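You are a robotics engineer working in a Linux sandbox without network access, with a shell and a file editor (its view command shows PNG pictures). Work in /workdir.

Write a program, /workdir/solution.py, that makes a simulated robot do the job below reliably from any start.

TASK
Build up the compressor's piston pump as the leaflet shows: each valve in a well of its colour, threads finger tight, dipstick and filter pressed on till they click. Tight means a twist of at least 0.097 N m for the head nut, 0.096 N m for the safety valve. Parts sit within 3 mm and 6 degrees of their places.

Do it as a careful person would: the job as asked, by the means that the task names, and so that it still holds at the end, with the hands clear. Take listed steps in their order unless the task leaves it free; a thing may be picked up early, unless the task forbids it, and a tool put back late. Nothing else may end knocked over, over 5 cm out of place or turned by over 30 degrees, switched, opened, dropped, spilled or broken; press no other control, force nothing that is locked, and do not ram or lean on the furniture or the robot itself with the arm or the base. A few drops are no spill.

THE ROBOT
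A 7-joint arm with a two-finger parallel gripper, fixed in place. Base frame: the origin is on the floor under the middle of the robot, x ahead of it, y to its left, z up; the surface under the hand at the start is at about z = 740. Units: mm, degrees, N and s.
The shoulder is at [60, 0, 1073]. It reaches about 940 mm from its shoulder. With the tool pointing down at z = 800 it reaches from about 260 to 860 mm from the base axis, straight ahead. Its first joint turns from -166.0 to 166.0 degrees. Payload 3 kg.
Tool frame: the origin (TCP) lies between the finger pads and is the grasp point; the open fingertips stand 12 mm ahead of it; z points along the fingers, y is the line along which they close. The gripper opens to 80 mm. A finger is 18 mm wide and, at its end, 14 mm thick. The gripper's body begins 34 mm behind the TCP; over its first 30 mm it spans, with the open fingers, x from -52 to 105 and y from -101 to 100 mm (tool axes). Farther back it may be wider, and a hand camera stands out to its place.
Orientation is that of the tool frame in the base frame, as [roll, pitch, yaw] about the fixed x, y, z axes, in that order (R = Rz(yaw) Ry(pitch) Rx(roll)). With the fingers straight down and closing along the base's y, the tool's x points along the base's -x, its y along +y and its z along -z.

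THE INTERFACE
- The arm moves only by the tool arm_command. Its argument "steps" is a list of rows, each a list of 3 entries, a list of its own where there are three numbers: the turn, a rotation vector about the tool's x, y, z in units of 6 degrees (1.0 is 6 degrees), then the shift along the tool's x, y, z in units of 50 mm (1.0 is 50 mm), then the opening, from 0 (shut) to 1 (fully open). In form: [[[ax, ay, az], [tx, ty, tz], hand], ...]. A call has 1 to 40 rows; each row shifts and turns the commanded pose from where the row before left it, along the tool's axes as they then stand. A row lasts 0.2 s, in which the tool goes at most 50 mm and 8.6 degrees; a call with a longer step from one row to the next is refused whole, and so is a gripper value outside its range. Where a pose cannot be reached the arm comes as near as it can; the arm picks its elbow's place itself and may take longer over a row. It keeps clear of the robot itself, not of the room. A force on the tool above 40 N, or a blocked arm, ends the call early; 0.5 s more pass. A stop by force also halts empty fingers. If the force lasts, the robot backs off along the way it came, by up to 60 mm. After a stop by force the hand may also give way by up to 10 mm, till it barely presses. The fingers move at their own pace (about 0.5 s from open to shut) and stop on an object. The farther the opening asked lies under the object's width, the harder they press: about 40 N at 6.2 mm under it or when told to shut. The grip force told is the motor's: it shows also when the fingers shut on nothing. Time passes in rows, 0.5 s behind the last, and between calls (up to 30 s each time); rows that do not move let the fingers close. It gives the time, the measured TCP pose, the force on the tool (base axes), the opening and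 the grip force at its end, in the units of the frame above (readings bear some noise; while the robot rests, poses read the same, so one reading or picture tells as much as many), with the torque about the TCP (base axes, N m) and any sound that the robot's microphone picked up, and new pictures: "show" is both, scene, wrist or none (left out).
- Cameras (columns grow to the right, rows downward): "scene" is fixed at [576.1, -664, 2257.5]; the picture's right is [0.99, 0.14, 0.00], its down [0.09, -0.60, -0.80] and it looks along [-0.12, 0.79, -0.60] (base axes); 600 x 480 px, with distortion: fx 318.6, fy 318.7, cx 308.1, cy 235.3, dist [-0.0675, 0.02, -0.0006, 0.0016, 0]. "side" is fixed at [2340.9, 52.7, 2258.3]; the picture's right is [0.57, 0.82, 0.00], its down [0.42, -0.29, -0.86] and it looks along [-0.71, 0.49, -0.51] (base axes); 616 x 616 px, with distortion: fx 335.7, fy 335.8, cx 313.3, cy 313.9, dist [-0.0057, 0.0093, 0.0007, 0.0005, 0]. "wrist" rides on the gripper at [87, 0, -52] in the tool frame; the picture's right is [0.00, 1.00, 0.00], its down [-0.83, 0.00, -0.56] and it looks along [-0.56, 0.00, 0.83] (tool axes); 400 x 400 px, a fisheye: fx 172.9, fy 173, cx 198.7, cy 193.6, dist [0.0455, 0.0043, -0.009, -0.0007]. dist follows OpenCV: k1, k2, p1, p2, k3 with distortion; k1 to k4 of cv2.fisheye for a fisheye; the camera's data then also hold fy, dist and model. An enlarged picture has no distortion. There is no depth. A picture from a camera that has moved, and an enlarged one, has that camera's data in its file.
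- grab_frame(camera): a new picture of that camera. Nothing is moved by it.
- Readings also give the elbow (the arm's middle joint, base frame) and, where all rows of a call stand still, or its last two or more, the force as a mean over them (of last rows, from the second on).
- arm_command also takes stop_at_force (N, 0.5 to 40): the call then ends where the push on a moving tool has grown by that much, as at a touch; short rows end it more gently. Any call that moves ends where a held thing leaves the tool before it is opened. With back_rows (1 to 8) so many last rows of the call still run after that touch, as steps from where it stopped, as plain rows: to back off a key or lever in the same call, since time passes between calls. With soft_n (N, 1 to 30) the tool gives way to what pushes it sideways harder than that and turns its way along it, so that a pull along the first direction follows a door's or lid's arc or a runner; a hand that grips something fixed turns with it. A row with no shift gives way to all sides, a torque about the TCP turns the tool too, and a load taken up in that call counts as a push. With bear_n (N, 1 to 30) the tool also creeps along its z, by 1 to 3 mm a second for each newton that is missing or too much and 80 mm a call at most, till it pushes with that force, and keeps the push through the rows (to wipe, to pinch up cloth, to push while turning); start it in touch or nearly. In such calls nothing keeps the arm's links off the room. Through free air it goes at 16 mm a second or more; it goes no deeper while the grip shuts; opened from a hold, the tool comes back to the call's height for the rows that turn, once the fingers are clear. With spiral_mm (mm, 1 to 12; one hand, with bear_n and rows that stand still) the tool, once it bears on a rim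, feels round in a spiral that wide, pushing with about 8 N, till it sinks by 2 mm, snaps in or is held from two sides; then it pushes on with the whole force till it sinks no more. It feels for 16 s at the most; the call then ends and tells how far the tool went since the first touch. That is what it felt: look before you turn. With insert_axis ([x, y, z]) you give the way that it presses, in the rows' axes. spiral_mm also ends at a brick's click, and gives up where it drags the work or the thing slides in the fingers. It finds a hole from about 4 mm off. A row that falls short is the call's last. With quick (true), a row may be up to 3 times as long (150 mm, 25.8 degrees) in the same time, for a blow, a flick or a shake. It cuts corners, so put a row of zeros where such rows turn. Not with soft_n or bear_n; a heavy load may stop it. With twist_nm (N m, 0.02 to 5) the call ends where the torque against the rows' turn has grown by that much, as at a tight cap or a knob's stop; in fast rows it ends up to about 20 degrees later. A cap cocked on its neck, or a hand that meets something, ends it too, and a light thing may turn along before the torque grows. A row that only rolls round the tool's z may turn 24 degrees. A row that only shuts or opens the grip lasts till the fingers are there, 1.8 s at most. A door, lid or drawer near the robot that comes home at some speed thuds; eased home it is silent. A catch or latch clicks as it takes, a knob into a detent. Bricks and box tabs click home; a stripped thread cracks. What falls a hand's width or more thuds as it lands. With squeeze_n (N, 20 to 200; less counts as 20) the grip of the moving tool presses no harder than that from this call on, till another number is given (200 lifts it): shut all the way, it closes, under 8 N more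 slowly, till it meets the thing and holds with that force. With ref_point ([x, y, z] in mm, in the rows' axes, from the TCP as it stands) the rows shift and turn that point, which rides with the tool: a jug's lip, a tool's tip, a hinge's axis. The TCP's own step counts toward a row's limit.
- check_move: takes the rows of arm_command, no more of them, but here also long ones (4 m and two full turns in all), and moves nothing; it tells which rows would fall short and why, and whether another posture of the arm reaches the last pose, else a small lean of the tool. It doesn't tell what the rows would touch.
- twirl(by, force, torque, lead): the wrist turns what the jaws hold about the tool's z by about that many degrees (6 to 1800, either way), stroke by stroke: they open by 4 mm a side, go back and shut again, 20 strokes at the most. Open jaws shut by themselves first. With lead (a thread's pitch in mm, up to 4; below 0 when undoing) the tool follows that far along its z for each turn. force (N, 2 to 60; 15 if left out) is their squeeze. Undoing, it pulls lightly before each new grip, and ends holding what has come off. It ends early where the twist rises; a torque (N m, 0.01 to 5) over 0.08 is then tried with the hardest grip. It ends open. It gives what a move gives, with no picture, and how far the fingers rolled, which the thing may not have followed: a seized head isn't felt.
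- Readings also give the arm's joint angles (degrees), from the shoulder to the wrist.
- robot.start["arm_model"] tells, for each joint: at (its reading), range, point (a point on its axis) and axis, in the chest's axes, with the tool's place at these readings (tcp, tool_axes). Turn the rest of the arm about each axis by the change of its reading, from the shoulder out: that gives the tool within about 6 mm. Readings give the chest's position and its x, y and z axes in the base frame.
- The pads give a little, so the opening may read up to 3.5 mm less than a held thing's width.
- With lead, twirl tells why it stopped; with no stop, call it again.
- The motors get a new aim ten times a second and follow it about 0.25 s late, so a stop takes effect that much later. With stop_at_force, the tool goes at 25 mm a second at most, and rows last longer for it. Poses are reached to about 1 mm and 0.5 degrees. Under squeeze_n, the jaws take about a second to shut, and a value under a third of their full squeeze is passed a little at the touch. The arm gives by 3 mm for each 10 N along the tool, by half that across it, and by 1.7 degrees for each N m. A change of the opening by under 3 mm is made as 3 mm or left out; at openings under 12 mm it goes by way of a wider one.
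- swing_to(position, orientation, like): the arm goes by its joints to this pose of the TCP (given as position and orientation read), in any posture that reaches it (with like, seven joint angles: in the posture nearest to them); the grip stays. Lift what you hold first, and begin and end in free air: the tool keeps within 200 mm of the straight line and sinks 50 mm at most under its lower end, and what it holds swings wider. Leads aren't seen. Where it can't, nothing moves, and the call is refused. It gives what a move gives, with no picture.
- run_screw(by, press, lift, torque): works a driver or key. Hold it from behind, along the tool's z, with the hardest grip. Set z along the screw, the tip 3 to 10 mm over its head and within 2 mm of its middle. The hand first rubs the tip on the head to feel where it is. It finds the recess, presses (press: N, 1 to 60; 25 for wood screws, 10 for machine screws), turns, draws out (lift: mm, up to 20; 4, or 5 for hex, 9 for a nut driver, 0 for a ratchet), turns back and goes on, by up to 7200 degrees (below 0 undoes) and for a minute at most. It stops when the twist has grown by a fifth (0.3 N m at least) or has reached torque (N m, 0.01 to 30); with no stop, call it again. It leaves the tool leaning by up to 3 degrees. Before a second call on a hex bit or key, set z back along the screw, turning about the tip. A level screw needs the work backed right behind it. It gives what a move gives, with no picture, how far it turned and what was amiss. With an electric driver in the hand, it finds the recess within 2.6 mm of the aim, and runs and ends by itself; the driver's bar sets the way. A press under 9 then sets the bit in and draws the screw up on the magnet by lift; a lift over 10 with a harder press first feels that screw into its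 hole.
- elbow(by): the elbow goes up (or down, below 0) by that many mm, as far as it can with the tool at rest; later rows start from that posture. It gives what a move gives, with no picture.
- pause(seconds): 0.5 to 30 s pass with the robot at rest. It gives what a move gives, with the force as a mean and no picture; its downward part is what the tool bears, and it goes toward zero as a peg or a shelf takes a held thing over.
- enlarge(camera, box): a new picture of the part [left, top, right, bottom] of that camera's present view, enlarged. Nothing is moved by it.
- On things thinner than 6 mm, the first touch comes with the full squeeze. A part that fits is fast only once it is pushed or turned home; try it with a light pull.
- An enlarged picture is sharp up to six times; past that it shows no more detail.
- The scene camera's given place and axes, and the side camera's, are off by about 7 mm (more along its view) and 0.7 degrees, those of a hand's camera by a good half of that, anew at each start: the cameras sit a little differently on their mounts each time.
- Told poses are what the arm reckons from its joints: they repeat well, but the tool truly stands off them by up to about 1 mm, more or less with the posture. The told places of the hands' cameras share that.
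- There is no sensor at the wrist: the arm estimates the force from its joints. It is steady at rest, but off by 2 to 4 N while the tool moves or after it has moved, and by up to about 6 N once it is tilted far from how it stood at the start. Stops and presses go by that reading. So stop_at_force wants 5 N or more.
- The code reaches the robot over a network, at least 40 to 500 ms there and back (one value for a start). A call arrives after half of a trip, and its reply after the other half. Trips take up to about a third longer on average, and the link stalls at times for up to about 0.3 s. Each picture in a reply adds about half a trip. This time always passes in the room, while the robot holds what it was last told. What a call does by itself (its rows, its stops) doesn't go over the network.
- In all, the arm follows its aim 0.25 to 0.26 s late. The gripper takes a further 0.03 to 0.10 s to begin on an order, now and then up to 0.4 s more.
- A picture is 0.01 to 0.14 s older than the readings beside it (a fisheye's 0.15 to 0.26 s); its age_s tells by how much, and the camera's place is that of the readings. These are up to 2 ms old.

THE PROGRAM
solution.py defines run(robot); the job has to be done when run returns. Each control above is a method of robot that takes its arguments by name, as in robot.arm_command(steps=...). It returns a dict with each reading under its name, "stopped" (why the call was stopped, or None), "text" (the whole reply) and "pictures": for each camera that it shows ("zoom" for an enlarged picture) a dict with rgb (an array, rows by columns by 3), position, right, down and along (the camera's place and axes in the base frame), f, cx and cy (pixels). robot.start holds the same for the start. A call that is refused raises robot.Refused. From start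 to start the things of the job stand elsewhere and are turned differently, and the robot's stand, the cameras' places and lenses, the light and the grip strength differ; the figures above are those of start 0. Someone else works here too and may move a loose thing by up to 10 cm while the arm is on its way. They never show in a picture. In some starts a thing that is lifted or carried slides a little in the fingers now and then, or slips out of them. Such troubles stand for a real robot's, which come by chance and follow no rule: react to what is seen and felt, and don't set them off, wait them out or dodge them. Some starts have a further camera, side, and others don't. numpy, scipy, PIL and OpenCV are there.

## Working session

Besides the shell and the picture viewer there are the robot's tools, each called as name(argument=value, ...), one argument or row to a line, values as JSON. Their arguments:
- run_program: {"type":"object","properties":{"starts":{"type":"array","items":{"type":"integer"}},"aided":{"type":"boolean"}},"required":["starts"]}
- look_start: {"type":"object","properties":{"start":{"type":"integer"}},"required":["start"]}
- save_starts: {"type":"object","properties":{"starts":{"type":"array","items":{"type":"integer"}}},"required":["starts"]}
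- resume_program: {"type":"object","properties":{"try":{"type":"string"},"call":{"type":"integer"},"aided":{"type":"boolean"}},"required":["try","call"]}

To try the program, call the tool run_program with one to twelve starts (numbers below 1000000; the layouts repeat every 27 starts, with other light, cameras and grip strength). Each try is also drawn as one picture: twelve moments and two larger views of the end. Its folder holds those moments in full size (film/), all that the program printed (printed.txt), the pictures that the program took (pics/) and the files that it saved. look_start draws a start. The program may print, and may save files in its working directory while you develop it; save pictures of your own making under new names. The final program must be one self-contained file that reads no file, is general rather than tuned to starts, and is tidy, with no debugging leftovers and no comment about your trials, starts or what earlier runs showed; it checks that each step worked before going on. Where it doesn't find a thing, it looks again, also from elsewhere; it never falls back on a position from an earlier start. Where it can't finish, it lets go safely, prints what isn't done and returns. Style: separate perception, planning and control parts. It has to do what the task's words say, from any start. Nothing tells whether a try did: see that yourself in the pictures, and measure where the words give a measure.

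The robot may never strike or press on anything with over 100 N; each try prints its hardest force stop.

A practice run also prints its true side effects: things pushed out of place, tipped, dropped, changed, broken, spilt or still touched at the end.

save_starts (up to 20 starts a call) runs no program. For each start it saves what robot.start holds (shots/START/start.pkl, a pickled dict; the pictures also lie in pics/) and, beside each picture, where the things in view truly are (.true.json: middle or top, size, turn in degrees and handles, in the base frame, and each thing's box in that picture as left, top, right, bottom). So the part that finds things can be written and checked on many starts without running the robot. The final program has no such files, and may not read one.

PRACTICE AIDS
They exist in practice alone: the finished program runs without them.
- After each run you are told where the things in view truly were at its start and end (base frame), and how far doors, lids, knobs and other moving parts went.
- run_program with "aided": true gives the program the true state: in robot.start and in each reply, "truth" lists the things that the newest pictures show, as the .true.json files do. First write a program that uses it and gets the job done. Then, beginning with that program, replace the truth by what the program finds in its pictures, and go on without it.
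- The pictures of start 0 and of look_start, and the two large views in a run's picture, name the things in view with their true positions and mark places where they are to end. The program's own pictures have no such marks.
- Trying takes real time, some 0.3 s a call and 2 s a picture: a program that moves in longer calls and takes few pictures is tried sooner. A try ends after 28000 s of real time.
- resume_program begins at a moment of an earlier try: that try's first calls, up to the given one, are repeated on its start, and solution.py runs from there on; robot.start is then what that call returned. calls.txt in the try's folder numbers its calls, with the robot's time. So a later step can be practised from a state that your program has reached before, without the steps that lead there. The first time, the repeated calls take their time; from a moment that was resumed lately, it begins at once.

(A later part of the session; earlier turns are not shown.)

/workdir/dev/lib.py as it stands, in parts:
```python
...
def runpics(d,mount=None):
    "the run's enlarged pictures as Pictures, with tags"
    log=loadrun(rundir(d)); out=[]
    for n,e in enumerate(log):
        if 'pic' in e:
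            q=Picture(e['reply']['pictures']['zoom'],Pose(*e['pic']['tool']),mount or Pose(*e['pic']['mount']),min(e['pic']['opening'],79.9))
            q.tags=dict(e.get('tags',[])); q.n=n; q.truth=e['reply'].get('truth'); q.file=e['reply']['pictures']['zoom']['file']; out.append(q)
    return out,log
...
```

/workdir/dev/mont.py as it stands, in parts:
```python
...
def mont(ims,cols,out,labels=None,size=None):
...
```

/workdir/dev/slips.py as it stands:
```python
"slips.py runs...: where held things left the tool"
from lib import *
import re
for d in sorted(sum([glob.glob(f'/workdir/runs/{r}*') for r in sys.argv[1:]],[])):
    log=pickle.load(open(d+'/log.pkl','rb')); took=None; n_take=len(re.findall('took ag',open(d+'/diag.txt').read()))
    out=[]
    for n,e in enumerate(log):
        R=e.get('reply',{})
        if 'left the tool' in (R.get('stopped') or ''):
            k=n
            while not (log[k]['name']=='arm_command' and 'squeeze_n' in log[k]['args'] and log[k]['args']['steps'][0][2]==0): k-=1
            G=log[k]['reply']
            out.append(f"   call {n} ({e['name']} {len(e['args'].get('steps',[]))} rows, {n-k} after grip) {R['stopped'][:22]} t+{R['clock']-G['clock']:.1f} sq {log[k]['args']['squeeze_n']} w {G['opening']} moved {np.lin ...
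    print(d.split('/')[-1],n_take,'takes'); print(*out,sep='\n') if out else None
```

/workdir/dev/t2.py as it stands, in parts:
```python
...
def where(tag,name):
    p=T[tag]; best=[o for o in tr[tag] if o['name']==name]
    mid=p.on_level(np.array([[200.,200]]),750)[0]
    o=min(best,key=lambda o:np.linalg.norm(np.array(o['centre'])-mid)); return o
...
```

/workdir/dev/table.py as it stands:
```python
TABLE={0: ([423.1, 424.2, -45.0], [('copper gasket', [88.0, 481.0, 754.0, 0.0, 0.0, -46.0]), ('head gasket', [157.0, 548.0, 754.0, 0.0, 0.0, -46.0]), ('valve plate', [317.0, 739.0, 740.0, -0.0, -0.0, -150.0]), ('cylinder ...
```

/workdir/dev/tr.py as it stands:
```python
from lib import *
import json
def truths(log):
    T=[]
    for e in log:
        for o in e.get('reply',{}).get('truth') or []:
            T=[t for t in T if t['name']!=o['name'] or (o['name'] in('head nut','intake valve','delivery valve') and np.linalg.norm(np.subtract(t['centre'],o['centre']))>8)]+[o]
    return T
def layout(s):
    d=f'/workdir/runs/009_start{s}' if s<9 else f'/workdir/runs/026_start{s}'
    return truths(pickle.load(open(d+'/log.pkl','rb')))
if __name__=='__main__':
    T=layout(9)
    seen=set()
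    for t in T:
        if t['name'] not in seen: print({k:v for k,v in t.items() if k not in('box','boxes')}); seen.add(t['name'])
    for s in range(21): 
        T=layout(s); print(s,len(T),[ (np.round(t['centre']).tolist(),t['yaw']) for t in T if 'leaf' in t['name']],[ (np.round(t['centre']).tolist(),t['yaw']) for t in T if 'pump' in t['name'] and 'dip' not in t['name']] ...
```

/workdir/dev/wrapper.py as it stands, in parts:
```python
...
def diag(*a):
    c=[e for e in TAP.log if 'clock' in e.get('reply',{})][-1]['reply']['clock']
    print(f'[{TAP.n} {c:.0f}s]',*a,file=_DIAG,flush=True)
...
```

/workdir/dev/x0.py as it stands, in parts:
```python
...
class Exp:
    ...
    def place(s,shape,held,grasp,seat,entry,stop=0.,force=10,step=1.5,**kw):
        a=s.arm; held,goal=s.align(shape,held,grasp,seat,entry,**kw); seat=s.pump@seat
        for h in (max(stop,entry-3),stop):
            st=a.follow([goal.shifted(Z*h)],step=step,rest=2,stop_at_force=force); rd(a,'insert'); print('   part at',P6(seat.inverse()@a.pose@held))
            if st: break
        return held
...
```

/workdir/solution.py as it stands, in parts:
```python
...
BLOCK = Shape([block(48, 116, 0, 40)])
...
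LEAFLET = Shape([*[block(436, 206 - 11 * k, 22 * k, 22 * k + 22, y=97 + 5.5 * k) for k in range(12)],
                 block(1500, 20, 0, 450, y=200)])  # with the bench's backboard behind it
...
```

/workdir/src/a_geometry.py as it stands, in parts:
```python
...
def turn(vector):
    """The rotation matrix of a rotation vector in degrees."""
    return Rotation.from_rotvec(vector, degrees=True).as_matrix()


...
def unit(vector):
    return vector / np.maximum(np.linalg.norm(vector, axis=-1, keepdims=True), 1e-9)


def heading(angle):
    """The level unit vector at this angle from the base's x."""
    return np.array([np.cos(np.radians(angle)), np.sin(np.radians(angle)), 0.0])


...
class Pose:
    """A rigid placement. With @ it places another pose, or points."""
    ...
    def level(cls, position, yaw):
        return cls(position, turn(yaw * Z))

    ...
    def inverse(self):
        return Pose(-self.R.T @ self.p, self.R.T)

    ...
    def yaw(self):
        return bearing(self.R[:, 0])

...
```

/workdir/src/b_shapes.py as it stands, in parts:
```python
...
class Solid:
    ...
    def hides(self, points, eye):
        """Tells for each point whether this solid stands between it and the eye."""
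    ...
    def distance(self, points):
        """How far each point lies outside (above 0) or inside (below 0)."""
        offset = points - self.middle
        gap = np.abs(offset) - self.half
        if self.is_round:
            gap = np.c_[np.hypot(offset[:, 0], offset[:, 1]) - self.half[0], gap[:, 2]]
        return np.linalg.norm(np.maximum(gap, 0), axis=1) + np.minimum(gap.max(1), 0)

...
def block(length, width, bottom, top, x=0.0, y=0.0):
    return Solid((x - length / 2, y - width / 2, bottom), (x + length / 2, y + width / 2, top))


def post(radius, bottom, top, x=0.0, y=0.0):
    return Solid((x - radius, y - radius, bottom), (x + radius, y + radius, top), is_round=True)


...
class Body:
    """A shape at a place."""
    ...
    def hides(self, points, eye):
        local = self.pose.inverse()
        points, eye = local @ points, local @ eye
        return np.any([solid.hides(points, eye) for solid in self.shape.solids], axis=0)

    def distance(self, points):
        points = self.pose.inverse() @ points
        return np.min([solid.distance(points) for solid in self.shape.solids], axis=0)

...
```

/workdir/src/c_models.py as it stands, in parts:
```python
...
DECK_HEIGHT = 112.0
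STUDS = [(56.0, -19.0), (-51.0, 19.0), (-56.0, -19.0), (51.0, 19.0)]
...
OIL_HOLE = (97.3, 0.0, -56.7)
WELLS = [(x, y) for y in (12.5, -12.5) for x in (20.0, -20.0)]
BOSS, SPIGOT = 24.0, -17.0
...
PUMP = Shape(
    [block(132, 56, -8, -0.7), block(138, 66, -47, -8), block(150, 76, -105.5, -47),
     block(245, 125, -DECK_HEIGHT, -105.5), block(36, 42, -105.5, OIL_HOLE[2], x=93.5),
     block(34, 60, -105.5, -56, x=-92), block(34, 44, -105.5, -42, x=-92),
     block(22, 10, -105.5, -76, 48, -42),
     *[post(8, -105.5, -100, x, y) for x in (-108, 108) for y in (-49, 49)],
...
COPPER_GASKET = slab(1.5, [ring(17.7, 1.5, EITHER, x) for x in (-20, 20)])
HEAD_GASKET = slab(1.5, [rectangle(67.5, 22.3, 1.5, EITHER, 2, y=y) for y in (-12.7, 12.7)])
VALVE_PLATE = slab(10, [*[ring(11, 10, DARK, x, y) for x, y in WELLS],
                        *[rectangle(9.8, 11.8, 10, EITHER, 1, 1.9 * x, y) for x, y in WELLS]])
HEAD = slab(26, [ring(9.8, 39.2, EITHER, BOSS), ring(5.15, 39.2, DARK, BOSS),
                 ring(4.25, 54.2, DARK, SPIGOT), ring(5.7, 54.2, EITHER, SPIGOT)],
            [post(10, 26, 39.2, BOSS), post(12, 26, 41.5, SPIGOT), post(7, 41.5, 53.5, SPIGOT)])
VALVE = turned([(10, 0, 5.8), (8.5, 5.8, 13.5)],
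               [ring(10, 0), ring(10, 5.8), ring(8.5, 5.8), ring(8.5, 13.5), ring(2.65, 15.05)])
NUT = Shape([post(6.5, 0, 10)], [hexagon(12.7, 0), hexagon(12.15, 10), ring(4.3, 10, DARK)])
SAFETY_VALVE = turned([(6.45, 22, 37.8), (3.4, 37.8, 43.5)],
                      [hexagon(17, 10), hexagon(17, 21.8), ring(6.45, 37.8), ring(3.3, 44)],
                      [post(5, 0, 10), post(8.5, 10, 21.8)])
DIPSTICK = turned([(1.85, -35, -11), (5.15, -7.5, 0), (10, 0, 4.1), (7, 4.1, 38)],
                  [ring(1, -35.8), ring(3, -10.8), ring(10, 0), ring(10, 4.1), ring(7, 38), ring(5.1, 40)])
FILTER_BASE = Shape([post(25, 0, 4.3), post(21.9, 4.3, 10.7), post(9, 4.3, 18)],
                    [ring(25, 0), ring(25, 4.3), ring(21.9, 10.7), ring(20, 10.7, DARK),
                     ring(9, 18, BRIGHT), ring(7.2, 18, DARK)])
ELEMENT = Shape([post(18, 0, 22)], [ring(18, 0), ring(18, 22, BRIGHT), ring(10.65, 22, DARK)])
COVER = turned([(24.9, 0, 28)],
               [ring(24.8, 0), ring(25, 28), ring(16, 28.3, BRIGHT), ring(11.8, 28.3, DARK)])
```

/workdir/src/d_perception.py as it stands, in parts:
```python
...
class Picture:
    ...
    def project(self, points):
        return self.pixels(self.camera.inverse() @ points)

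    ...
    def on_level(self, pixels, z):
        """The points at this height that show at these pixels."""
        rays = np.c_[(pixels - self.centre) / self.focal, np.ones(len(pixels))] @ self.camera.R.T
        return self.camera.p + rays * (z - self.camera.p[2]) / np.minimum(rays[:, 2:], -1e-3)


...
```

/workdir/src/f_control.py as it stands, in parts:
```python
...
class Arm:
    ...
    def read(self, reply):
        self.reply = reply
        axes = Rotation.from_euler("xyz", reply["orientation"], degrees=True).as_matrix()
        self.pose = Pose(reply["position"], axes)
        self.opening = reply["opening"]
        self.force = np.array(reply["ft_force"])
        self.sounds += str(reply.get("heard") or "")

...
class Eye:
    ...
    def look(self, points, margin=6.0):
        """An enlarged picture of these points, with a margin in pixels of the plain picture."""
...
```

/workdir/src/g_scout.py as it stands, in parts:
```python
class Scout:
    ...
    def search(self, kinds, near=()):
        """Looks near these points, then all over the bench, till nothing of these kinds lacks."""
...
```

```bash
cd /workdir; grep -h "DROP\|trouble" runs/038_start*/diag.txt | sed 's/^\[[^]]*\] //; s/array//; s/DROP //' | tr -d "'(),[]" | sort | cut -c1-90 | awk '{printf "%s%s", $0, (NR%2? " || ":"\n")}' | sed 's/  */ /g; s/lean /l/g; s/tilt /t/g'
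```

```text
blue valve free h 101 l60 off 6 z 750.0 t101 297. -78. thud || blue valve free h 107 l0 None thud
blue valve free h 114 l30 None thud thud thud thudthud th || blue valve free h 117 l60 off 6 z 750.0 t101 376. -39. thud
blue valve free h 121 l0 off 11 z 747.0 t0 364. -145. thud || blue valve free h 122 l0 off 2 z 747.0 t0 326. -118. thud
blue valve free h 129 l60 off 6 z 750.0 t101 499. -161. thud || blue valve free h 143 l0 off 26 z 750.0 t101 -202. 20. thud
blue valve free h 150 l0 off 14 z 747.0 t0 330. 95. thud || blue valve free h 62 l30 off 74 z 750.0 t101 -380. -162. 
blue valve free h 66 l30 off 97 z 747.0 t0 204. -142. || blue valve free h 75 l0 off 1 z 747.0 t0 -507. 50. 
blue valve free h 81 l60 off 7 z 750.0 t101 213. -108. thud || blue valve free h 86 l30 off 91 z 747.0 t0 316. -126. thud
blue valve near h 177 l0 None thud thud thudthud thud th || blue valve near h 182 l0 None thud thud
blue valve near h 182 l0 off 144 z 750.0 t101 -15. 211. thud || blue valve near h 194 l0 off 105 z 747.0 t180 1. 169. thud
blue valve near h 199 l0 off 89 z 750.0 t101 183. 20. thud || copper gasket free h 101 l0 off 3 z 741.0 t0 370. 7. thud
copper gasket free h 169 l0 off 2 z 742.0 t0 462. -88. thud || copper gasket free h 79 l0 off 0 z 741.0 t0 124. 118. thud
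copper gasket near h 171 l0 off 51 z 750.0 t19 -21. -113. || copper gasket near h 173 l0 off 3 z 744.0 t5 -63. -92. thud
copper gasket near h 178 l0 off 16 z 755.0 t6 -124. -67. thud || copper gasket near h 184 l0 off 77 z 741.0 t180 -10. 149. thud
copper gasket near h 190 l0 None thud || copper gasket near h 192 l0 None thud
cylinder head free h 122 l0 None thud || cylinder head free h 154 l0 None thud
cylinder head free h 166 l0 off 8 z 767.0 t0 319. -72. thud || cylinder head free h 95 l0 off 2 z 767.0 t0 336. -74. thud
cylinder head near h 171 l0 None thud || cylinder head near h 171 l0 off 19 z 774.0 t6 -46. 94. thud
cylinder head near h 177 l0 off 68 z 762.0 t132 -97. -132. thud || cylinder head near h 184 l0 off 96 z 761.0 t129 -121. 155. 
cylinder head near h 185 l0 None thud || cylinder head near h 187 l0 off 80 z 767.0 t0 -82. -167. thud thud
cylinder head near h 193 l0 None thud thud || filter base free h 139 l0 off 1 z 749.0 t0 -485. -54. thud
filter base free h 140 l90 off 37 z 749.0 t180 244. 34. thud || filter base free h 166 l90 None thud
filter base free h 72 l90 off 21 z 749.0 t180 -420. 31. || filter base free h 90 l60 None thud thudthud thud
filter base near h 183 l0 None thud || filter base near h 194 l0 off 50 z 749.0 t180 87. -113. thud thud
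filter cover free h 108 l60 off 65 z 754.0 t180 452. -70. thud || filter cover free h 112 l90 None thud
filter cover free h 138 l90 off 63 z 754.0 t0 -349. 15. thud || filter cover free h 143 l90 None thud
filter cover free h 153 l0 None thud || filter cover free h 155 l0 None thud
filter cover free h 91 l60 off 81 z 754.0 t180 163. -54. thud || filter cover near h 170 l0 None thud
filter cover near h 179 l0 None thud || filter cover near h 188 l0 None thud
filter cover near h 199 l0 off 116 z 754.0 t180 -38. -184. thud || filter element free h 104 l60 off 1 z 758.0 t90 -438. 32. thud
filter element free h 111 l90 off 12 z 758.0 t90 496. -165. thud || filter element free h 132 l90 off 11 z 758.0 t90 313. -98. thud
filter element free h 147 l60 off 0 z 758.0 t90 449. -152. thud || filter element free h 147 l90 off 21 z 758.0 t90 377. -116. thud
filter element free h 149 l90 off 12 z 758.0 t90 241. 1. thud || filter element free h 151 l60 None thud
filter element free h 155 l0 off 17 z 758.0 t90 437. -163. thud || filter element free h 159 l90 off 11 z 758.0 t90 -46. -157. thud
filter element near h 179 l0 off 6 z 756.0 t16 81. 68. thud || head gasket free h 147 l0 off 1 z 741.0 t0 -442. 81. thud
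head gasket free h 96 l0 off 2 z 741.0 t0 326. -17. thud || head gasket near h 174 l0 off 3 z 744.0 t7 123. -82. thud
head gasket near h 175 l0 off 46 z 750.0 t172 28. -102. || head gasket near h 179 l0 None 
head gasket near h 184 l0 off 102 z 741.0 t180 -7. 156. thud || head gasket near h 193 l0 off 60 z 748.0 t173 42. 135. thud
head nut free h 102 l60 off 32 z 746.0 t90 359. -128. thud || head nut free h 114 l0 off 16 z 745.0 t0 -488. -47. thud
head nut free h 115 l0 off 1 z 745.0 t0 201. -160. thud || head nut free h 117 l30 None thud
head nut free h 124 l30 off 121 z 745.0 t0 -301. -143. thud || head nut free h 126 l0 off 1 z 745.0 t0 495. -74. thud
head nut free h 130 l0 off 0 z 745.0 t0 -422. -139. thud || head nut free h 134 l0 off 1 z 745.0 t0 -502. -157. thud
head nut free h 136 l0 off 2 z 745.0 t0 214. -36. thud || head nut free h 142 l30 off 131 z 745.0 t180 -147. -31. thud
head nut free h 149 l0 off 1 z 745.0 t0 -451. -162. thud || head nut free h 154 l60 off 12 z 745.0 t180 291. -156. thud
head nut free h 170 l0 off 1 z 745.0 t0 -94. -150. thud || head nut free h 68 l0 off 0 z 745.0 t0 182. 2. thud
head nut free h 74 l30 off 53 z 745.0 t180 341. -209. || head nut free h 77 l0 off 1 z 745.0 t0 488. -161. thud
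head nut free h 87 l60 off 31 z 746.0 t90 371. -135. thud || head nut free h 90 l30 off 92 z 745.0 t180 480. -185. thud
head nut near h 178 l0 off 4 z 751.0 t0 52. 59. thud || head nut near h 189 l0 None thud thud
red valve free h 130 l0 off 22 z 747.0 t0 -22. 159. thud || red valve free h 131 l30 None thudthud thud thud thud
red valve free h 133 l0 off 35 z 747.0 t180 295. -83. thud || red valve free h 153 l30 off 247 z 747.0 t180 467. -187. thud
red valve free h 168 l0 None thud || red valve free h 75 l0 off 13 z 750.0 t101 367. 7. 
red valve free h 75 l0 off 16 z 747.0 t0 213. 86. thud || red valve free h 78 l30 None 
red valve free h 78 l60 off 6 z 750.0 t101 137. -142. thud || red valve free h 81 l0 off 3 z 747.0 t0 212. -24. thud
red valve free h 96 l60 off 7 z 750.0 t101 254. -126. thud || red valve near h 171 l0 off 1 z 753.0 t0 51. -60. thud
red valve near h 177 l0 off 54 z 747.0 t0 -18. 117. thud || red valve near h 179 l0 off 66 z 750.0 t101 60. -97. thud
red valve near h 190 l0 None thud || safety valve free h 104 l30 off 92 z 757.0 t132 467. -42. thud
safety valve free h 106 l0 off 38 z 748.0 t90 -94. -102. thud || safety valve free h 109 l0 off 46 z 748.0 t90 173. -112. thud
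safety valve free h 122 l0 off 42 z 748.0 t97 418. -82. thud || safety valve free h 133 l30 off 143 z 748.0 t90 480. 5. thud
safety valve free h 151 l30 None thud thudthud thud thud th || safety valve free h 161 l0 off 46 z 748.0 t90 176. -77. thud
safety valve free h 83 l30 off 144 z 748.0 t90 507. 32. thud || safety valve free h 93 l0 None thud
safety valve near h 177 l0 off 127 z 748.0 t90 -39. -179. || safety valve near h 197 l0 off 98 z 748.0 t90 -54. -162. thud
safety valve near h 200 l0 None thud thudthud thud thud th || trouble blue valve it slipped out of the fingers
trouble blue valve the arm did not get through: the held thing left the tool; the commande || trouble blue valve the blue valve is not where it was
trouble copper gasket the arm did not get through: the held thing left the tool; the comma || trouble copper gasket the arm did not get through: the held thing left the tool; the comma
trouble copper gasket the arm did not get through: the held thing left the tool; the comma || trouble filter base the filter base is not where it was
trouble filter base the filter base is not where it was || trouble filter base the filter base is not where it was
trouble filter base the filter base is not where it was || trouble filter cover it found no way there; nothing moved
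trouble filter element it slipped out of the fingers || trouble head gasket it slipped out of the fingers
trouble head gasket it slipped out of the fingers || trouble head gasket it slipped out of the fingers
trouble head gasket the arm did not get through: the held thing left the tool; the command || trouble head gasket the head gasket is not where it was
trouble head nut it slipped out of the fingers || trouble red valve it slipped out of the fingers
trouble red valve the red valve is not where it was || trouble red valve the red valve is not where it was
trouble valve plate it slipped out of the fingers || trouble valve plate it slipped out of the fingers
trouble valve plate something is in the way of the valve plate || valve plate free h 130 l0 off 1 z 745.0 t0 -165. -45. thud
valve plate near h 180 l0 off 149 z 766.0 t125 67. 206. thud || valve plate near h 184 l0 None thud
valve plate near h 185 l0 off 76 z 748.0 t6 44. -99. || valve plate near h 186 l0 off 15 z 745.0 t0 116. -95. thud
valve plate near h 186 l0 off 77 z 747.0 t180 -29. 156. || valve plate near h 196 l0 off 12 z 748.0 t7 -90. -86. thud
valve plate near h 197 l0 None thud || 
```

```bash
cd /workdir/dev; python slips.py 038 2>&1 | cut -c1-170; cd ..; for s in 0 1 2 29 4 5 42 66 70 72 86 94; do echo $s $(grep "DROP\|trouble" runs/038_start$s/diag.txt | awk '{ if ($0 ~ /slipped|left the tool/) printf "X(%s) ", $4; else if ($3=="DROP") printf ". "; else printf "? "}'); done
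```

```text
038_start0 13 takes
   call 301 (arm_command 9 rows, 3 after grip) stopped in row 5: the  t+3.4 sq 20 w 55.0 moved 199 up 199 heard thud op 40.3
   call 313 (swing_to 0 rows, 4 after grip) the held thing left th t+6.3 sq 20 w 55.6 moved 440 up 279 heard thud op 37.2
038_start1 10 takes
   call 125 (swing_to 0 rows, 4 after grip) the held thing left th t+7.8 sq 40.0 w 15.2 moved 560 up 275 heard thud op 0.0
   call 199 (arm_command 6 rows, 5 after grip) stopped in row 6: the  t+9.5 sq 20 w 55.1 moved 741 up 137 heard thud op 39.5
038_start2 12 takes
038_start29 12 takes
038_start4 14 takes
   call 108 (arm_command 9 rows, 3 after grip) stopped in row 3: the  t+2.7 sq 40.0 w 15.6 moved 126 up 126 heard None op 0.0
   call 268 (swing_to 0 rows, 4 after grip) the held thing left th t+6.9 sq 20 w 55.5 moved 779 up 274 heard thud op 35.3
038_start42 14 takes
038_start5 13 takes
   call 249 (arm_command 9 rows, 3 after grip) stopped in row 9: the  t+4.6 sq 20 w 55.2 moved 273 up 273 heard thud op 37.6
   call 261 (arm_command 7 rows, 5 after grip) stopped in row 5: the  t+12.3 sq 40.0 w 56.0 moved 324 up 153 heard thud op 0.0
   call 273 (swing_to 0 rows, 4 after grip) the held thing left th t+7.2 sq 20 w 55.6 moved 311 up 293 heard thud op 34.4
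038_start66 12 takes
   call 149 (arm_command 5 rows, 5 after grip) stopped in row 4: the  t+8.0 sq 40.0 w 15.6 moved 488 up 180 heard thud op 0.0
038_start70 10 takes
   call 76 (arm_command 10 rows, 3 after grip) stopped in row 5: the  t+3.6 sq 20 w 35.3 moved 182 up 182 heard thud op 10.4
   call 208 (arm_command 10 rows, 3 after grip) stopped in row 10: the t+4.6 sq 40.0 w 56.0 moved 281 up 281 heard thud op 0.0
038_start72 13 takes
038_start86 11 takes
   call 122 (arm_command 10 rows, 3 after grip) stopped in row 9: the  t+4.3 sq 40.0 w 12.4 moved 282 up 282 heard thud op 0.0
038_start94 10 takes
   call 201 (swing_to 0 rows, 4 after grip) the held thing left th t+7.6 sq 20 w 55.9 moved 288 up 274 heard thud op 38.4
0 . . . . . . . . . . . X(head) X(copper)
1 . . . . . X(blue) . ? . ? X(head) .
2 . ? . . . . . . . . . . .
29 . . . . . ? . . . . . . .
4 . . . . X(blue) . . . . . . . X(head) .
5 . . . . . . . . . . X(head) X(valve) X(copper)
42 . . . . . . . . . . . . . .
66 ? . . . . . X(red) . . . . . .
70 . . X(filter) . . . . ? . X(valve) .
72 . ? ? . . . . . . . . . . .
86 . . . ? . X(head) . . . . . .
94 . . . . . . . . X(copper) ? .
```

```bash
cd /workdir; python - <<'E'
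import glob,re,numpy as np
tot={}
for f in sorted(glob.glob('runs/0[23]*/diag.txt')):
    L=open(f).read().splitlines(); kind=None; first=None; 
    for i,l in enumerate(L):
        m=re.search(r'\] ([A-Z][A-Z ]+) (direct|MOVE)',l)
        if m: kind=m.group(1)
        m=re.search(r'held \[([^\]]*)\] (\S+)',l)
        if m:
            v=np.array(m.group(1).split(),float)
            if i+1<len(L) and 'took' in L[i+1]: first=v; n=0
            elif first is not None:
                n+=1; d=v-first
                if n==1: tot[f[5:8]]=tot.get(f[5:8],0)+1
                if n==1 and (abs(d[:3]).max()>.9 or abs(d[3:]).max()>3): print(f[5:-9],l[:12],kind,d.round(1),m.group(2))
print(tot)
E
```

```text
031_start11 [201 325s]   RED VALVE [-0.1  0.1 -1.   0.2  0.1 -0.9] 0.88
032_start0 [251 421s]   CYLINDER HEAD [-0.1  0.2 -5.1  0.2  0.1  0. ] 0.81
032_start23 [233 382s]   BLUE VALVE [ 0.1  0.  -2.3  0.   0.   0.7] 0.86
032_start23 [273 448s]   RED VALVE [ 0.3  0.  -2.   0.2  0.   1. ] 0.90
032_start24 [116 185s]   DIPSTICK [0.5 0.2 1.  0.6 0.2 0.7] 0.58
032_start25 [200 338s]   DIPSTICK [0.5 0.2 1.3 0.2 0.4 0.3] 0.63
032_start26 [136 253s]   DIPSTICK [ 0.4  0.   1.2  0.   0.7 -0.9] 0.64
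037_start86 [230 393s]   None [ 0.3  0.1  0.1  0.3 -5.4  0.4] 0.76
{'031': 9, '032': 65, '037': 141}
```

```bash
cd /workdir/dev; cat > d4.py <<'E'
from lib import *
import re
for s in (0,1,2,29,4,5,42,66,70,72,86,94):
    d=f'/workdir/runs/038_start{s}'; log=pickle.load(open(d+'/log.pkl','rb')); D=[l for l in open(d+'/diag.txt') if 'DROP' in l]
    W=[n for n,e in enumerate(log) if 'wide' in dict(e.get('tags',[]))]
    for n,l in zip(W,D):
        t=dict(log[n]['tags'])['wide']; pump=Pose(*t['pump'])
        if 'None' in l:
            k=n
            while 'squeeze_n' not in log[k]['args']: k-=1
            later=[(o['centre'],o['tilt']) for e in log[n:] for o in e.get('reply',{}).get('truth') or [] if o['name'].split()[-1]==t['kind'].split()[-1] and t['kind'].split()[-1] in('cover','base','element','head','plate')]
            print(s,' '.join(l.split()[3:10]),'from',(pump.inverse()@log[k]['reply']['position']).round(),'pump',(Pose(axes=pump.R).inverse()@pump.p)[:2].round(),later and ((pump.inverse()@later[-1][0]).round(),later[-1][1]))
E
python d4.py
```

```text
1 safety valve free h 151 lean 30 from [-396.   27.  183.] pump [101. 600.] []
1 filter cover near h 179 lean 0 from [-84.  44. 183.] pump [101. 600.] (array([-139.,  126.,  -98.]), 180)
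1 red valve free h 131 lean 30 from [  95. -161.  183.] pump [101. 600.] []
2 safety valve near h 200 lean 0 from [-25. -47. 182.] pump [ -1. 700.] []
2 copper gasket near h 190 lean 0 from [-15. -59. 182.] pump [ -1. 700.] []
2 cylinder head near h 185 lean 0 from [ 81. -55. 183.] pump [ -1. 700.] (array([  -5., -368., -826.]), 0)
29 filter base near h 183 lean 0 from [-109.   26.  185.] pump [ -0. 700.] (array([-154.,  117., -102.]), 180)
29 filter element free h 151 lean 60 from [ 411. -152.  184.] pump [ -0. 700.] (array([ 410., -152.,  -93.]), 90)
29 filter cover free h 155 lean 0 from [ 467. -133.  184.] pump [ -0. 700.] []
29 safety valve free h 93 lean 0 from [ 221. -111.  185.] pump [ -0. 700.] []
29 head nut free h 117 lean 30 from [199. -78. 184.] pump [ -0. 700.] []
29 red valve near h 190 lean 0 from [-62.  34. 184.] pump [ -0. 700.] []
29 head nut near h 189 lean 0 from [ 43. -66. 184.] pump [ -0. 700.] []
29 blue valve free h 107 lean 0 from [ 383. -134.  184.] pump [ -0. 700.] []
29 cylinder head near h 193 lean 0 from [-64. -59. 185.] pump [ -0. 700.] (array([-196., -151., -824.]), 0)
4 filter cover free h 143 lean 90 from [ 438. -113.  183.] pump [  2. 700.] (array([ 479., -153.,  -98.]), 0)
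4 filter base free h 166 lean 90 from [ 424. -132.  183.] pump [  2. 700.] (array([ 406., -115., -103.]), 180)
4 red valve free h 78 lean 30 from [ 400. -106.  183.] pump [  2. 700.] []
4 valve plate near h 184 lean 0 from [ 78.  41. 183.] pump [  2. 700.] []
4 cylinder head near h 171 lean 0 from [ 54. -79. 183.] pump [  2. 700.] []
4 copper gasket near h 192 lean 0 from [ 29.  42. 183.] pump [  2. 700.] []
5 red valve free h 168 lean 0 from [-84. 139. 182.] pump [201. 599.] []
5 blue valve near h 182 lean 0 from [-95. -66. 182.] pump [201. 599.] []
5 cylinder head free h 154 lean 0 from [-122.  116.  182.] pump [201. 599.] []
42 filter cover near h 170 lean 0 from [100.  51. 183.] pump [ 99. 600.] (array([100.,  52., -92.]), 0)
66 filter cover free h 153 lean 0 from [442. -97. 182.] pump [-99. 600.] []
70 filter cover free h 112 lean 90 from [ 336. -113.  184.] pump [201. 650.] []
72 head gasket near h 179 lean 0 from [ 54. -62. 183.] pump [  0. 600.] []
72 valve plate near h 197 lean 0 from [-108.  -83.  182.] pump [  0. 600.] []
72 cylinder head free h 122 lean 0 from [252.  83. 183.] pump [  0. 600.] []
86 filter cover near h 188 lean 0 from [ 13. -47. 182.] pump [199. 600.] (array([  -2., -517., -792.]), 0)
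86 blue valve near h 177 lean 0 from [ 56. -49. 183.] pump [199. 600.] []
94 filter base free h 90 lean 60 from [ 483. -137.  182.] pump [-96. 701.] (array([  35., -968., -843.]), 0)
94 blue valve free h 114 lean 30 from [ 376. -135.  182.] pump [-96. 701.] []
```

```bash
cd /workdir/dev; cat > drops.py <<'E'
from lib import *
def drops(run='038',starts=(0,1,2,29,4,5,42,66,70,72,86,94)):
    out=[]
    for s in starts:
        P,log=runpics(f'{run}.{s}')
        for i,p in enumerate(P):
            if 'wide' in p.tags and p.tags['wide']['t'] and p.tags['wide']['t']['centre'][2]>700:
                w=p.tags['wide']; rest=[]
                for q in P[i+1:]:
                    if 'zoom' in q.tags or 'close' in q.tags: rest.append(q)
                    else: break
                out.append(dict(start=s,kind=w['kind'],t=w['t'],wide=p,zoom=rest[0],close=rest[1:],scene=w['scene'],pump=Pose(*w['pump'])))
    return out
if __name__=='__main__':
    D=drops(); ims=[];L=[]
    for kind in ('blue valve','red valve','head nut','safety valve','filter base','filter cover','filter element','cylinder head','valve plate'):
        seen={}
        for d in D:
            k=round(d['t']['tilt']/20)
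            if d['kind']==kind and k and d['close'] and seen.get(k,0)<(2 if 'valve' in kind or 'base' in kind or 'cover' in kind else 1):
                seen[k]=seen.get(k,0)+1; ims.append(d['close'][0].rgb); L.append(f"{d['start']} {kind} t{d['t']['tilt']}")
    print(len(ims)); mont(ims,6,'/workdir/view/a.png',L,size=300)
E
python drops.py
```

```text
23
```

View /workdir/view/a.png

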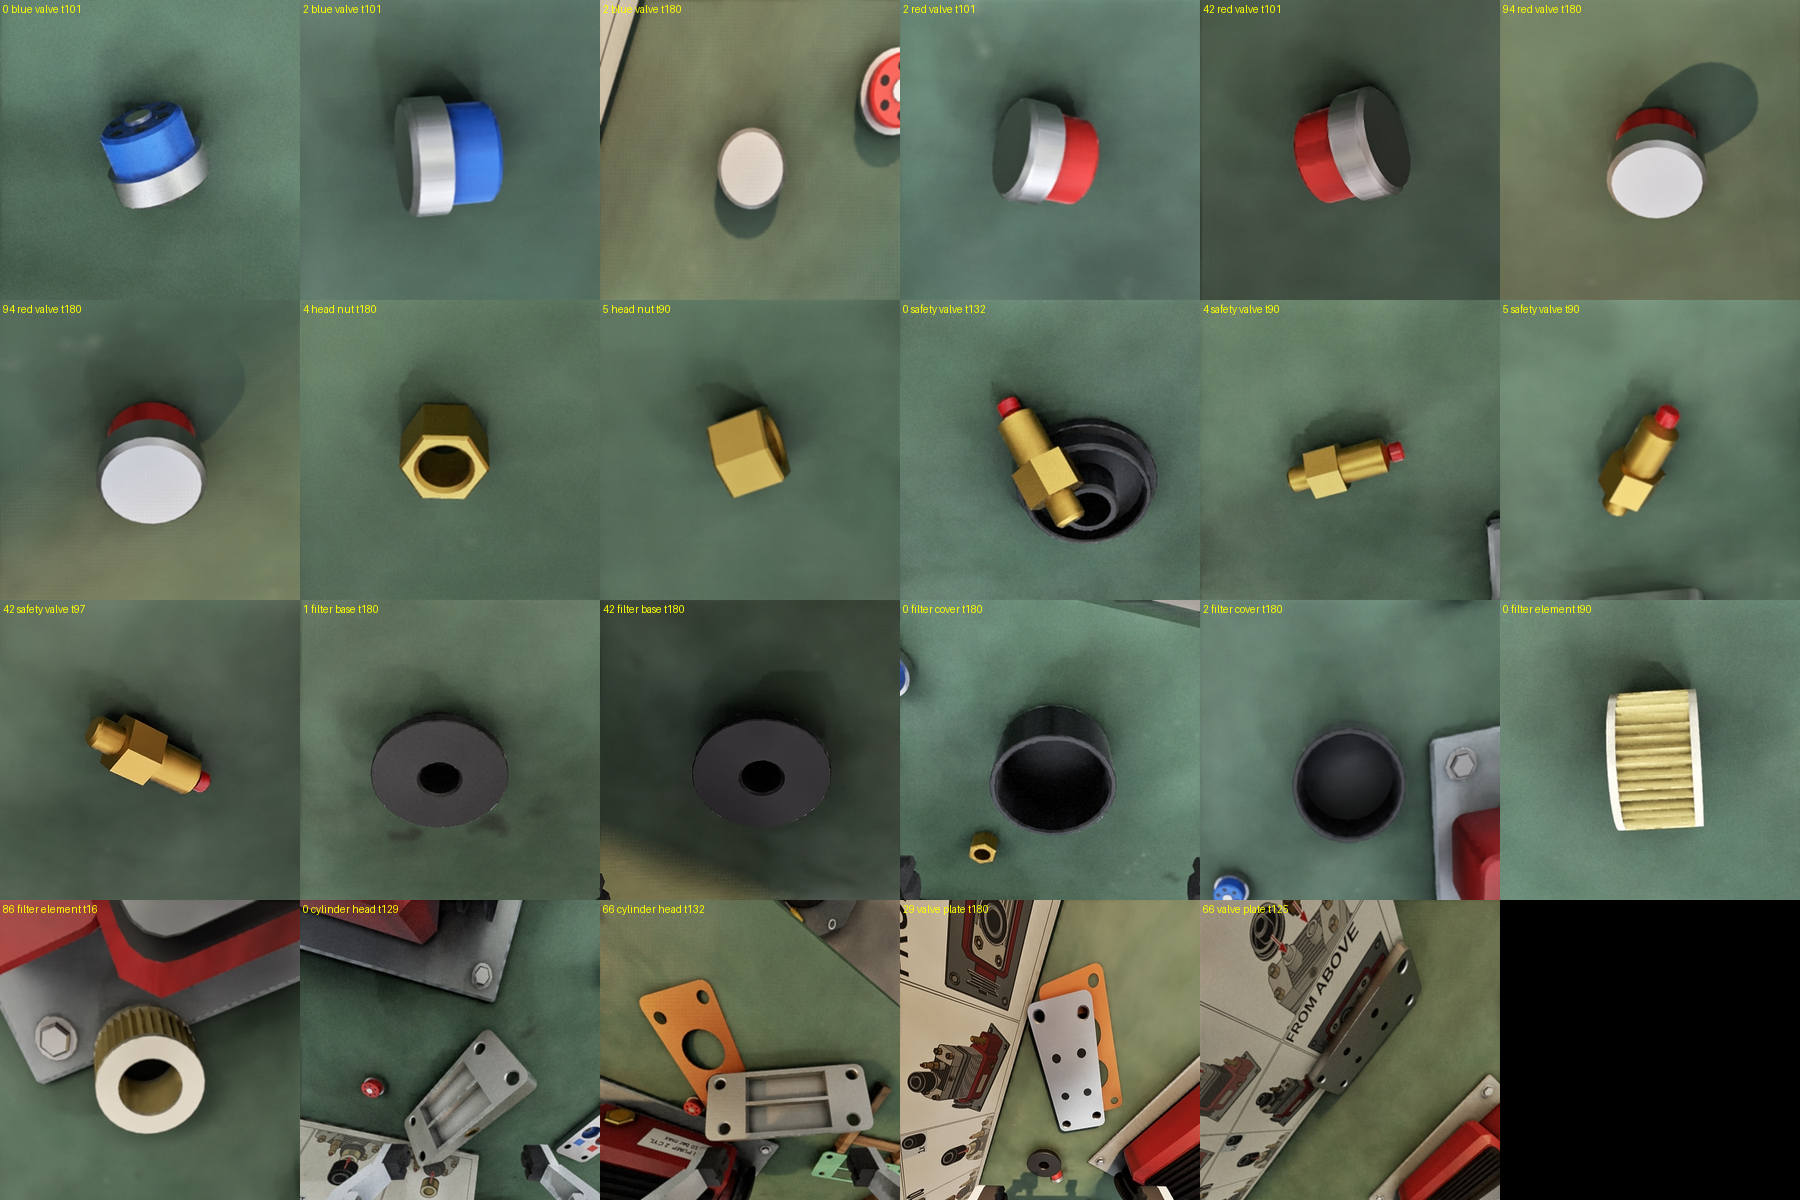

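```bash
cd /workdir; cp -r src src_old3; cat dev/sub.py; cat > src/c_q_kinds.py <<'E'

# A paint's tone is how much pinker, warmer and brighter than the bench it looks, in logarithms.
PAINTS = {"shade": (0.0, 0.0, -0.45), "mint": (-0.07, -0.07, 0.55), "copper": (0.1, 0.6, 0.3),
          "wood": (0.19, 0.3, -0.1), "brass": (0.0, 0.45, 0.2), "yellow": (-0.2, 0.6, 0.4),
          "straw": (0.0, 0.25, 0.4), "blue": (0.2, -0.5, 0.1), "red": (0.6, 0.45, 0.0),
          "light": (0.19, 0.04, 0.6), "grey": (0.19, 0.04, 0.1), "dark": (0.19, 0.04, -0.8)}
ROUND = 0.0  # the period of a thing that is the same after any turn


def dots(xs, ys, z):
    return np.array([(x, y, z) for x in xs for y in ys], float)


def circle(radius, z):
    return np.array([radius * heading(angle) + z * Z for angle in range(0, 360, 30)])


class Look:
    """How a thing looks in one posture, in a level frame on what bears it.

    Its coats are paints, each with the points that have it; the first tells most. The points
    around it show the bench. It looks the same after a turn by period.
    """

    def __init__(self, resting, period, coats, around):
        self.resting, self.period, self.around = resting, period, around
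        self.points = np.vstack([points for _, points in coats])
        self.paints = [paint for paint, points in coats for _ in points]
        self.size = np.ptp(self.points[:, :2], axis=0).max()


def look_from_above(shape, coats, resting, period):
    """The look of a shape with these coats: a paint all over, and then paints within solids."""
    body = Body(shape, resting)
    corners = resting @ shape.skin(3)
    low, high = corners.min(0), corners.max(0)
    spacing, gap = np.sqrt(np.prod((high - low)[:2]) / 90), 3 + min(high[2] - low[2], 30) / 3
    counts = np.ceil((np.maximum(-low, high)[:2] + gap) / spacing) + 1
    points = dots(*[np.arange(-count, count + 1) * spacing for count in counts], high[2] + 1)
    for _ in range(40):
        points[:, 2] = np.maximum(points[:, 2] - body.distance(points), low[2] - 5)
    hit = body.distance(points) < 0.2
    apart = np.linalg.norm(points[:, None, :2] - corners[:, :2], axis=2).min(1)
    around = points[~hit & (apart > gap) & (apart < gap + spacing)] * (1, 1, 0) + min(high[2] / 2, 15) * Z
    for azimuth in range(0, 360, 90):
        hit &= ~body.hides(points, 1000 * Z + 350 * heading(azimuth))
    points = points[hit][np.argsort(np.hypot(*points[hit, :2].T))]
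    paints = np.full(len(points), coats[0], object)
    for paint, solid in coats[1:]:
        paints[solid.distance(resting.inverse() @ points) < 0.3] = paint
    order = sorted(dict.fromkeys(paints), key=lambda paint: -np.sum(paints == paint)
                   * np.linalg.norm(np.multiply(PAINTS[paint], (2, 1, 0.2))) ** 2)
    return Look(resting, period, [(paint, points[paints == paint]) for paint in order], around)


@dataclass(eq=False)
class Kind:
    """A sort of thing. It has its first look at the start, and any of them after a fall."""
    name: str
    shape: Shape
    looks: list
    count: int = 1
    period: float = 360.0  # it is the same after this turn about its axis
    lies: bool = False  # it cannot be stood on the bench


def painted(name, shape, coats, tilts=(0,), count=1, period=ROUND, first=(), lies=False):
    """A kind whose looks follow from its coats, one for each tilt at which it comes to rest."""
    looks = list(first)
    for tilt in tilts:
        axes = turn(tilt * Y) @ turn(30 * Z if period == 60 else 0 * Z)
        skin = Pose(axes=axes) @ shape.skin(3)
        resting = Pose(-np.r_[(skin.min(0) + skin.max(0))[:2] / 2, skin[:, 2].min()], axes)
        looks.append(look_from_above(shape, coats, resting, 360 if tilt % 180 else period))
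    return Kind(name, shape, looks, count, period, lies)


def gasket_kind(name, shape, paint, openings):
    coats = [paint, *STUD_HOLES, *[("shade", opening) for opening in openings]]
    on_its_rest = look_from_above(shape, coats, Pose(14 * Z), 360)
    return painted(name, shape, coats, period=360, first=[on_its_rest])


def leaflet_look(side):
    """One lower corner of the leaflet."""
    along, rise = side * np.arange(204, 0, -25), np.array([(0, 0.53 * z, z) for z in (10, 30, 50)])
    return Look(Pose(), 360, [("light", dots(along, [3], 6)), ("light", rise + side * 205 * X)],
                np.vstack([dots(along, [-7], 0), rise + side * 219 * X]))


STUD_HOLES = [("shade", post(4, -1, 27, x, y)) for x, y in STUDS]
PUMP_KIND = Kind("pump", PUMP, [look_from_above(PUMP, [
    "grey", ("dark", block(140, 68, -47, -7)), ("red", block(224, 90, -100, -47.5)),
    ("dark", block(34, 62, -100, -40, x=-92)), ("dark", post(5.9, -60, -50, OIL_HOLE[0])),
    ("light", block(134, 58, -2, 50))], Pose(DECK_HEIGHT * Z), 360)])
LEAFLET_KIND = Kind("leaflet", LEAFLET, [leaflet_look(1), leaflet_look(-1)])
BLOCK_KIND = painted("drilled block", BLOCK, ["wood"], period=180)
COPPER_KIND = gasket_kind("copper gasket", COPPER_GASKET, "copper", [post(17.7, -1, 3, x) for x in (-20, 20)])
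MINT_KIND = gasket_kind("head gasket", HEAD_GASKET, "mint", [block(67, 22, -1, 3, y=y) for y in (-12.7, 12.7)])
PLATE_KIND = painted("valve plate", VALVE_PLATE, [
    "light", *STUD_HOLES, *[("blue" if y > 0 else "red", mark) for x, y in WELLS
                            for mark in (post(11, 4, 11, x, y), block(10, 12, 9, 11, 1.9 * x, y))]],
    (0, 180), period=360)
HEAD_KIND = painted("cylinder head", HEAD, [
    "light", *STUD_HOLES, ("grey", block(76, 46, 0, 27)), ("dark", post(5, 30, 60, BOSS)),
    ("dark", post(4, 30, 60, SPIGOT))], period=360)
VALVE_KINDS = {colour: painted(f"{colour} valve", VALVE, [
    "light", (colour, post(9, 6.3, 14)), ("light", post(2.5, 13, 14))], (0, 101, 180), count=2)
    for colour in ("blue", "red")}
NUT_KIND = painted("head nut", NUT, ["brass", ("dark", post(3.6, -1, 11))], (0, 90), count=4, period=60)
SAFETY_KIND = painted("safety valve", SAFETY_VALVE, ["brass", ("red", post(4, 38.4, 45))], (90,), period=60, first=[
    Look(Pose(31 * Z), ROUND, [("brass", np.outer(range(66, 44, -2), Z)), ("brass", circle(6, 50)),
                               ("red", circle(1.5, 74)), ("wood", circle(18, 40))], circle(55, 30))], lies=True)
DIPSTICK_KIND = painted("dipstick", DIPSTICK, ["yellow", ("light", post(3, -40, -11.5))], (85,), lies=True)
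BASE_KIND = painted("filter base", FILTER_BASE, ["dark"], (0, 180))
ELEMENT_KIND = painted("filter element", ELEMENT, [
    "light", ("straw", post(19, 2, 20)), ("shade", post(10.3, -1, 23))], (0, 90))
COVER_KIND = painted("filter cover", COVER, [
    "dark", ("light", post(16, 27, 29)), ("dark", post(11.8, 27, 29))], (0, 90, 180))
BENCH_KINDS = [LEAFLET_KIND, COPPER_KIND, MINT_KIND, PLATE_KIND, HEAD_KIND, SAFETY_KIND, BLOCK_KIND,
               COVER_KIND, BASE_KIND, ELEMENT_KIND, DIPSTICK_KIND, *VALVE_KINDS.values(), NUT_KIND]
E
cat > src/d_spot.py <<'E'


def tones_of(colours):
    """How pink, how warm and how bright colours are."""
    red, green, blue = np.moveaxis(np.log(np.float32(colours) + 8), -1, 0)
    return np.stack([(red + blue) / 2 - green, (red - blue) / 2, (red + green + blue) / 3], -1)


def bench_colour(pictures):
    colours = np.vstack([picture.smooth[::4, ::4].reshape(-1, 3) for picture in pictures])
    pinkness = tones_of(colours)[:, 0]
    return np.median(colours[pinkness < np.percentile(pinkness, 10) + 0.05], axis=0)


class View:
    """A picture in tones, taken against the bench as it is lit round each place."""

    WEIGHTS = np.float32([2.0, 1.0, 0.45])

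    def __init__(self, picture, bench):
        self.picture = picture
        size = picture.rgb.shape[1::-1]
        small = cv2.resize(picture.smooth, None, fx=0.25, fy=0.25, interpolation=cv2.INTER_AREA)
        grid = np.mgrid[2:size[1]:4, 2:size[0]:4][::-1].transpose(1, 2, 0)
        clear = ~picture.hand.hides(picture.on_level(grid.reshape(-1, 2), 0), picture.camera.p)
        clear = np.float32(clear.reshape(grid.shape[:2]))
        off = np.abs(tones_of(small) - tones_of(bench))
        is_bench = (clear * (off[..., 0] < 0.075) * (off[..., 1] < 0.25))[..., None]
        share = cv2.GaussianBlur(is_bench, (0, 0), 6)[..., None]
        filling = (cv2.GaussianBlur(small * is_bench, (0, 0), 6) + 0.02 * bench) / (share + 0.02)
        width = 2 * int(min(15 * picture.focal / (picture.camera.p[2] - 740), 49)) + 1
        light = cv2.medianBlur(np.uint8(np.where(is_bench, small, filling)), width)
        self.clear = np.float32(cv2.resize(clear, size) > 0.9)
        self.tones = ((tones_of(picture.smooth) - cv2.resize(tones_of(light), size))
                      * self.WEIGHTS * self.clear[..., None])
        self.bare = self.clear * (np.linalg.norm(self.tones * (1, 1, 0.4), axis=2) < 0.2).astype(np.float32)

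    def at(self, image, points):
        """One of this view's images at a table of points; zero where they are out of view."""
        pixels = self.picture.project(points).astype(np.float32)
        return cv2.remap(image, pixels[..., 0], pixels[..., 1], cv2.INTER_LINEAR)

    def likeness(self, look, points, around):
        """How well a look fits, up to 1, for each row of its points and of those around it."""
        wanted = np.float32([PAINTS[paint] for paint in look.paints]) * self.WEIGHTS
        seen, beside = self.at(self.tones, points), self.at(self.tones, around)
        strength = (wanted ** 2).sum(1).mean()
        shared = np.einsum("hnc,nc->h", seen, wanted) / len(wanted)
        clutter = (np.maximum(beside @ unit(wanted[0]), 0) ** 2 + 0.1 * (beside ** 2).sum(2)).mean(1)
        cosine = shared / np.sqrt(strength * ((seen ** 2).sum(2).mean(1) + clutter) + 1e-9)
        return cosine * np.interp(shared / strength, (0, 0.5, 1.8, 4), (0, 1, 1, 0))

    def match(self, look, places, level):
        """The likeness of a look at each of these places: rows of x, y and yaw."""
        spots = np.c_[places[:, :2], np.full(len(places), level)][:, None]
        turns = turn(np.outer(places[:, 2], Z)).transpose(0, 2, 1)
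        return self.likeness(look, spots + look.points @ turns, spots + look.around @ turns)

    def spot(self, look, level, count=3, wanted=None):
        """Where a look shows at this level: likenesses and poses. Places may be limited by a test."""
        rng, tone = np.random.default_rng(0), PAINTS[look.paints[0]] * self.WEIGHTS
        along = self.tones @ unit(tone)
        pixels = np.argwhere((along > 0.35 * np.linalg.norm(tone))
                             & (along > 0.75 * np.linalg.norm(self.tones, axis=2)))[:, ::-1]
        anchors = self.picture.on_level(pixels, level + look.points[0, 2])
        if wanted:
            anchors = anchors[wanted(anchors)]
        cell = np.clip(look.size / 20, 1.3, 5)
        anchors = anchors[np.unique(np.round(anchors[:, :2] / cell), axis=0, return_index=True)[1]]
        yaws = np.arange(0, look.period if look.period > 60 else 1, np.clip(1200 / look.size, 3, 20))
        anchors = rng.permutation(anchors)[:30000 // len(yaws)]
        places = np.vstack([np.c_[(anchors - turn(yaw * Z) @ look.points[0])[:, :2],
                                  np.full(len(anchors), yaw)] for yaw in yaws])
        scores = self.match(look, places, level) if len(places) else np.zeros(1)
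        found = []
        while len(found) < count and scores.max() > 0.35:
            best = places[np.argmax(scores)]
            scores[np.hypot(*(places - best)[:, :2].T) < max(look.size / 2, 10)] = 0
            for spread in (1.0, 0.5, 0.25):
                steps = rng.normal(0, spread, (200, 3)) * (cell, cell, 500 / look.size * (len(yaws) > 1))
                near = self.match(look, best + steps, level)
                best = best + steps[np.argsort(near)[-12:]].mean(0)
            found.append((near.max(), Pose.level((*best[:2], level), best[2]) @ look.resting))
        return sorted(found, key=lambda item: -item[0])
E
cd dev; cat > mkdet.py <<'E'
"dataset of survey pictures with the truth"
from tr import *
S=[]
for run,starts in (('026',range(9,21)),('037',(3,29,30,42,66,70,72,86,94,97,108,116)),('032',(0,1,12,13,14,21,22,23,24,25,26))):
    for s in starts:
        P,log=runpics(f'{run}.{s}')
        if run=='032':
            end=next(n for n,e in enumerate(log) if 'scene' in dict(e.get('tags',[])))
            W=[p for p in P if 20<p.n<=end and log[p.n]['args']['box'][0]==99][:10]
            first=next(n for n,e in enumerate(log) if log[n].get('args',{}).get('box',[0])[0]==99 and n>15)
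            pump=Pose(*dict(log[end]['tags'])['scene']['pump'])
        else: W=[p for p in P if 'survey' in p.tags]; end=W[-1].n; pump=None
        T=truths(log[:end+1])
        if pump is None:
            exec(open('table.py').read()); x,y,yaw=TABLE[s%27][0]; pump=Pose.level((x,y,852),yaw)
        S.append(dict(name=f'{run}.{s}',pump=(pump.p,pump.R),truth=T,pics=[dict(data=dict(rgb=p.rgb,f=p.focal,cx=p.centre[0],cy=p.centre[1]),tool=(p.tool.p,p.tool.R),mount=((p.tool.inverse()@p.camera).p,(p.tool.inverse()@p.camera).R)) for p in W]))
        print(run,s,len(W),len(T))
pickle.dump(S,open('det.pkl','wb'))
E
python mkdet.py | tr '\n' ';'; python - <<'E'
from lib import *
for k in BENCH_KINDS+[PUMP_KIND]:
    for l in k.looks: print(k.name,len(l.points),len(l.around),round(l.size),l.period,{p:l.paints.count(p) for p in dict.fromkeys(l.paints)},l.points[0].round(),l.resting.p.round(1))
E
```

```text
def sub(p,a,b):
    p='/workdir/'+p; s=open(p).read(); assert s.count(a)==1,(p,a,s.count(a)); open(p,'w').write(s.replace(a,b))Traceback (most recent call last):
  File "/workdir/dev/mkdet.py", line 2, in <module>
    from tr import *
  File "/workdir/dev/tr.py", line 1, in <module>
    from lib import *
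  File "/workdir/dev/lib.py", line 9, in <module>
    for f in sorted(glob.glob('/workdir/src/*.py')): exec(compile(open(f).read(),f,'exec'))
                                                     ~~~~^^^^^^^^^^^^^^^^^^^^^^^^^^^^^^^^^^
  File "/workdir/src/c_q_kinds.py", line 96, in <module>
    LEAFLET_KIND = Kind("leaflet", LEAFLET, [leaflet_look(1), leaflet_look(-1)])
                                   ^^^^^^^
NameError: name 'LEAFLET' is not defined
Traceback (most recent call last):
  File "<stdin>", line 1, in <module>
  File "/workdir/dev/lib.py", line 9, in <module>
    for f in sorted(glob.glob('/workdir/src/*.py')): exec(compile(open(f).read(),f,'exec'))
                                                     ~~~~^^^^^^^^^^^^^^^^^^^^^^^^^^^^^^^^^^
  File "/workdir/src/c_q_kinds.py", line 96, in <module>
    LEAFLET_KIND = Kind("leaflet", LEAFLET, [leaflet_look(1), leaflet_look(-1)])
                                   ^^^^^^^
NameError: name 'LEAFLET' is not defined
```

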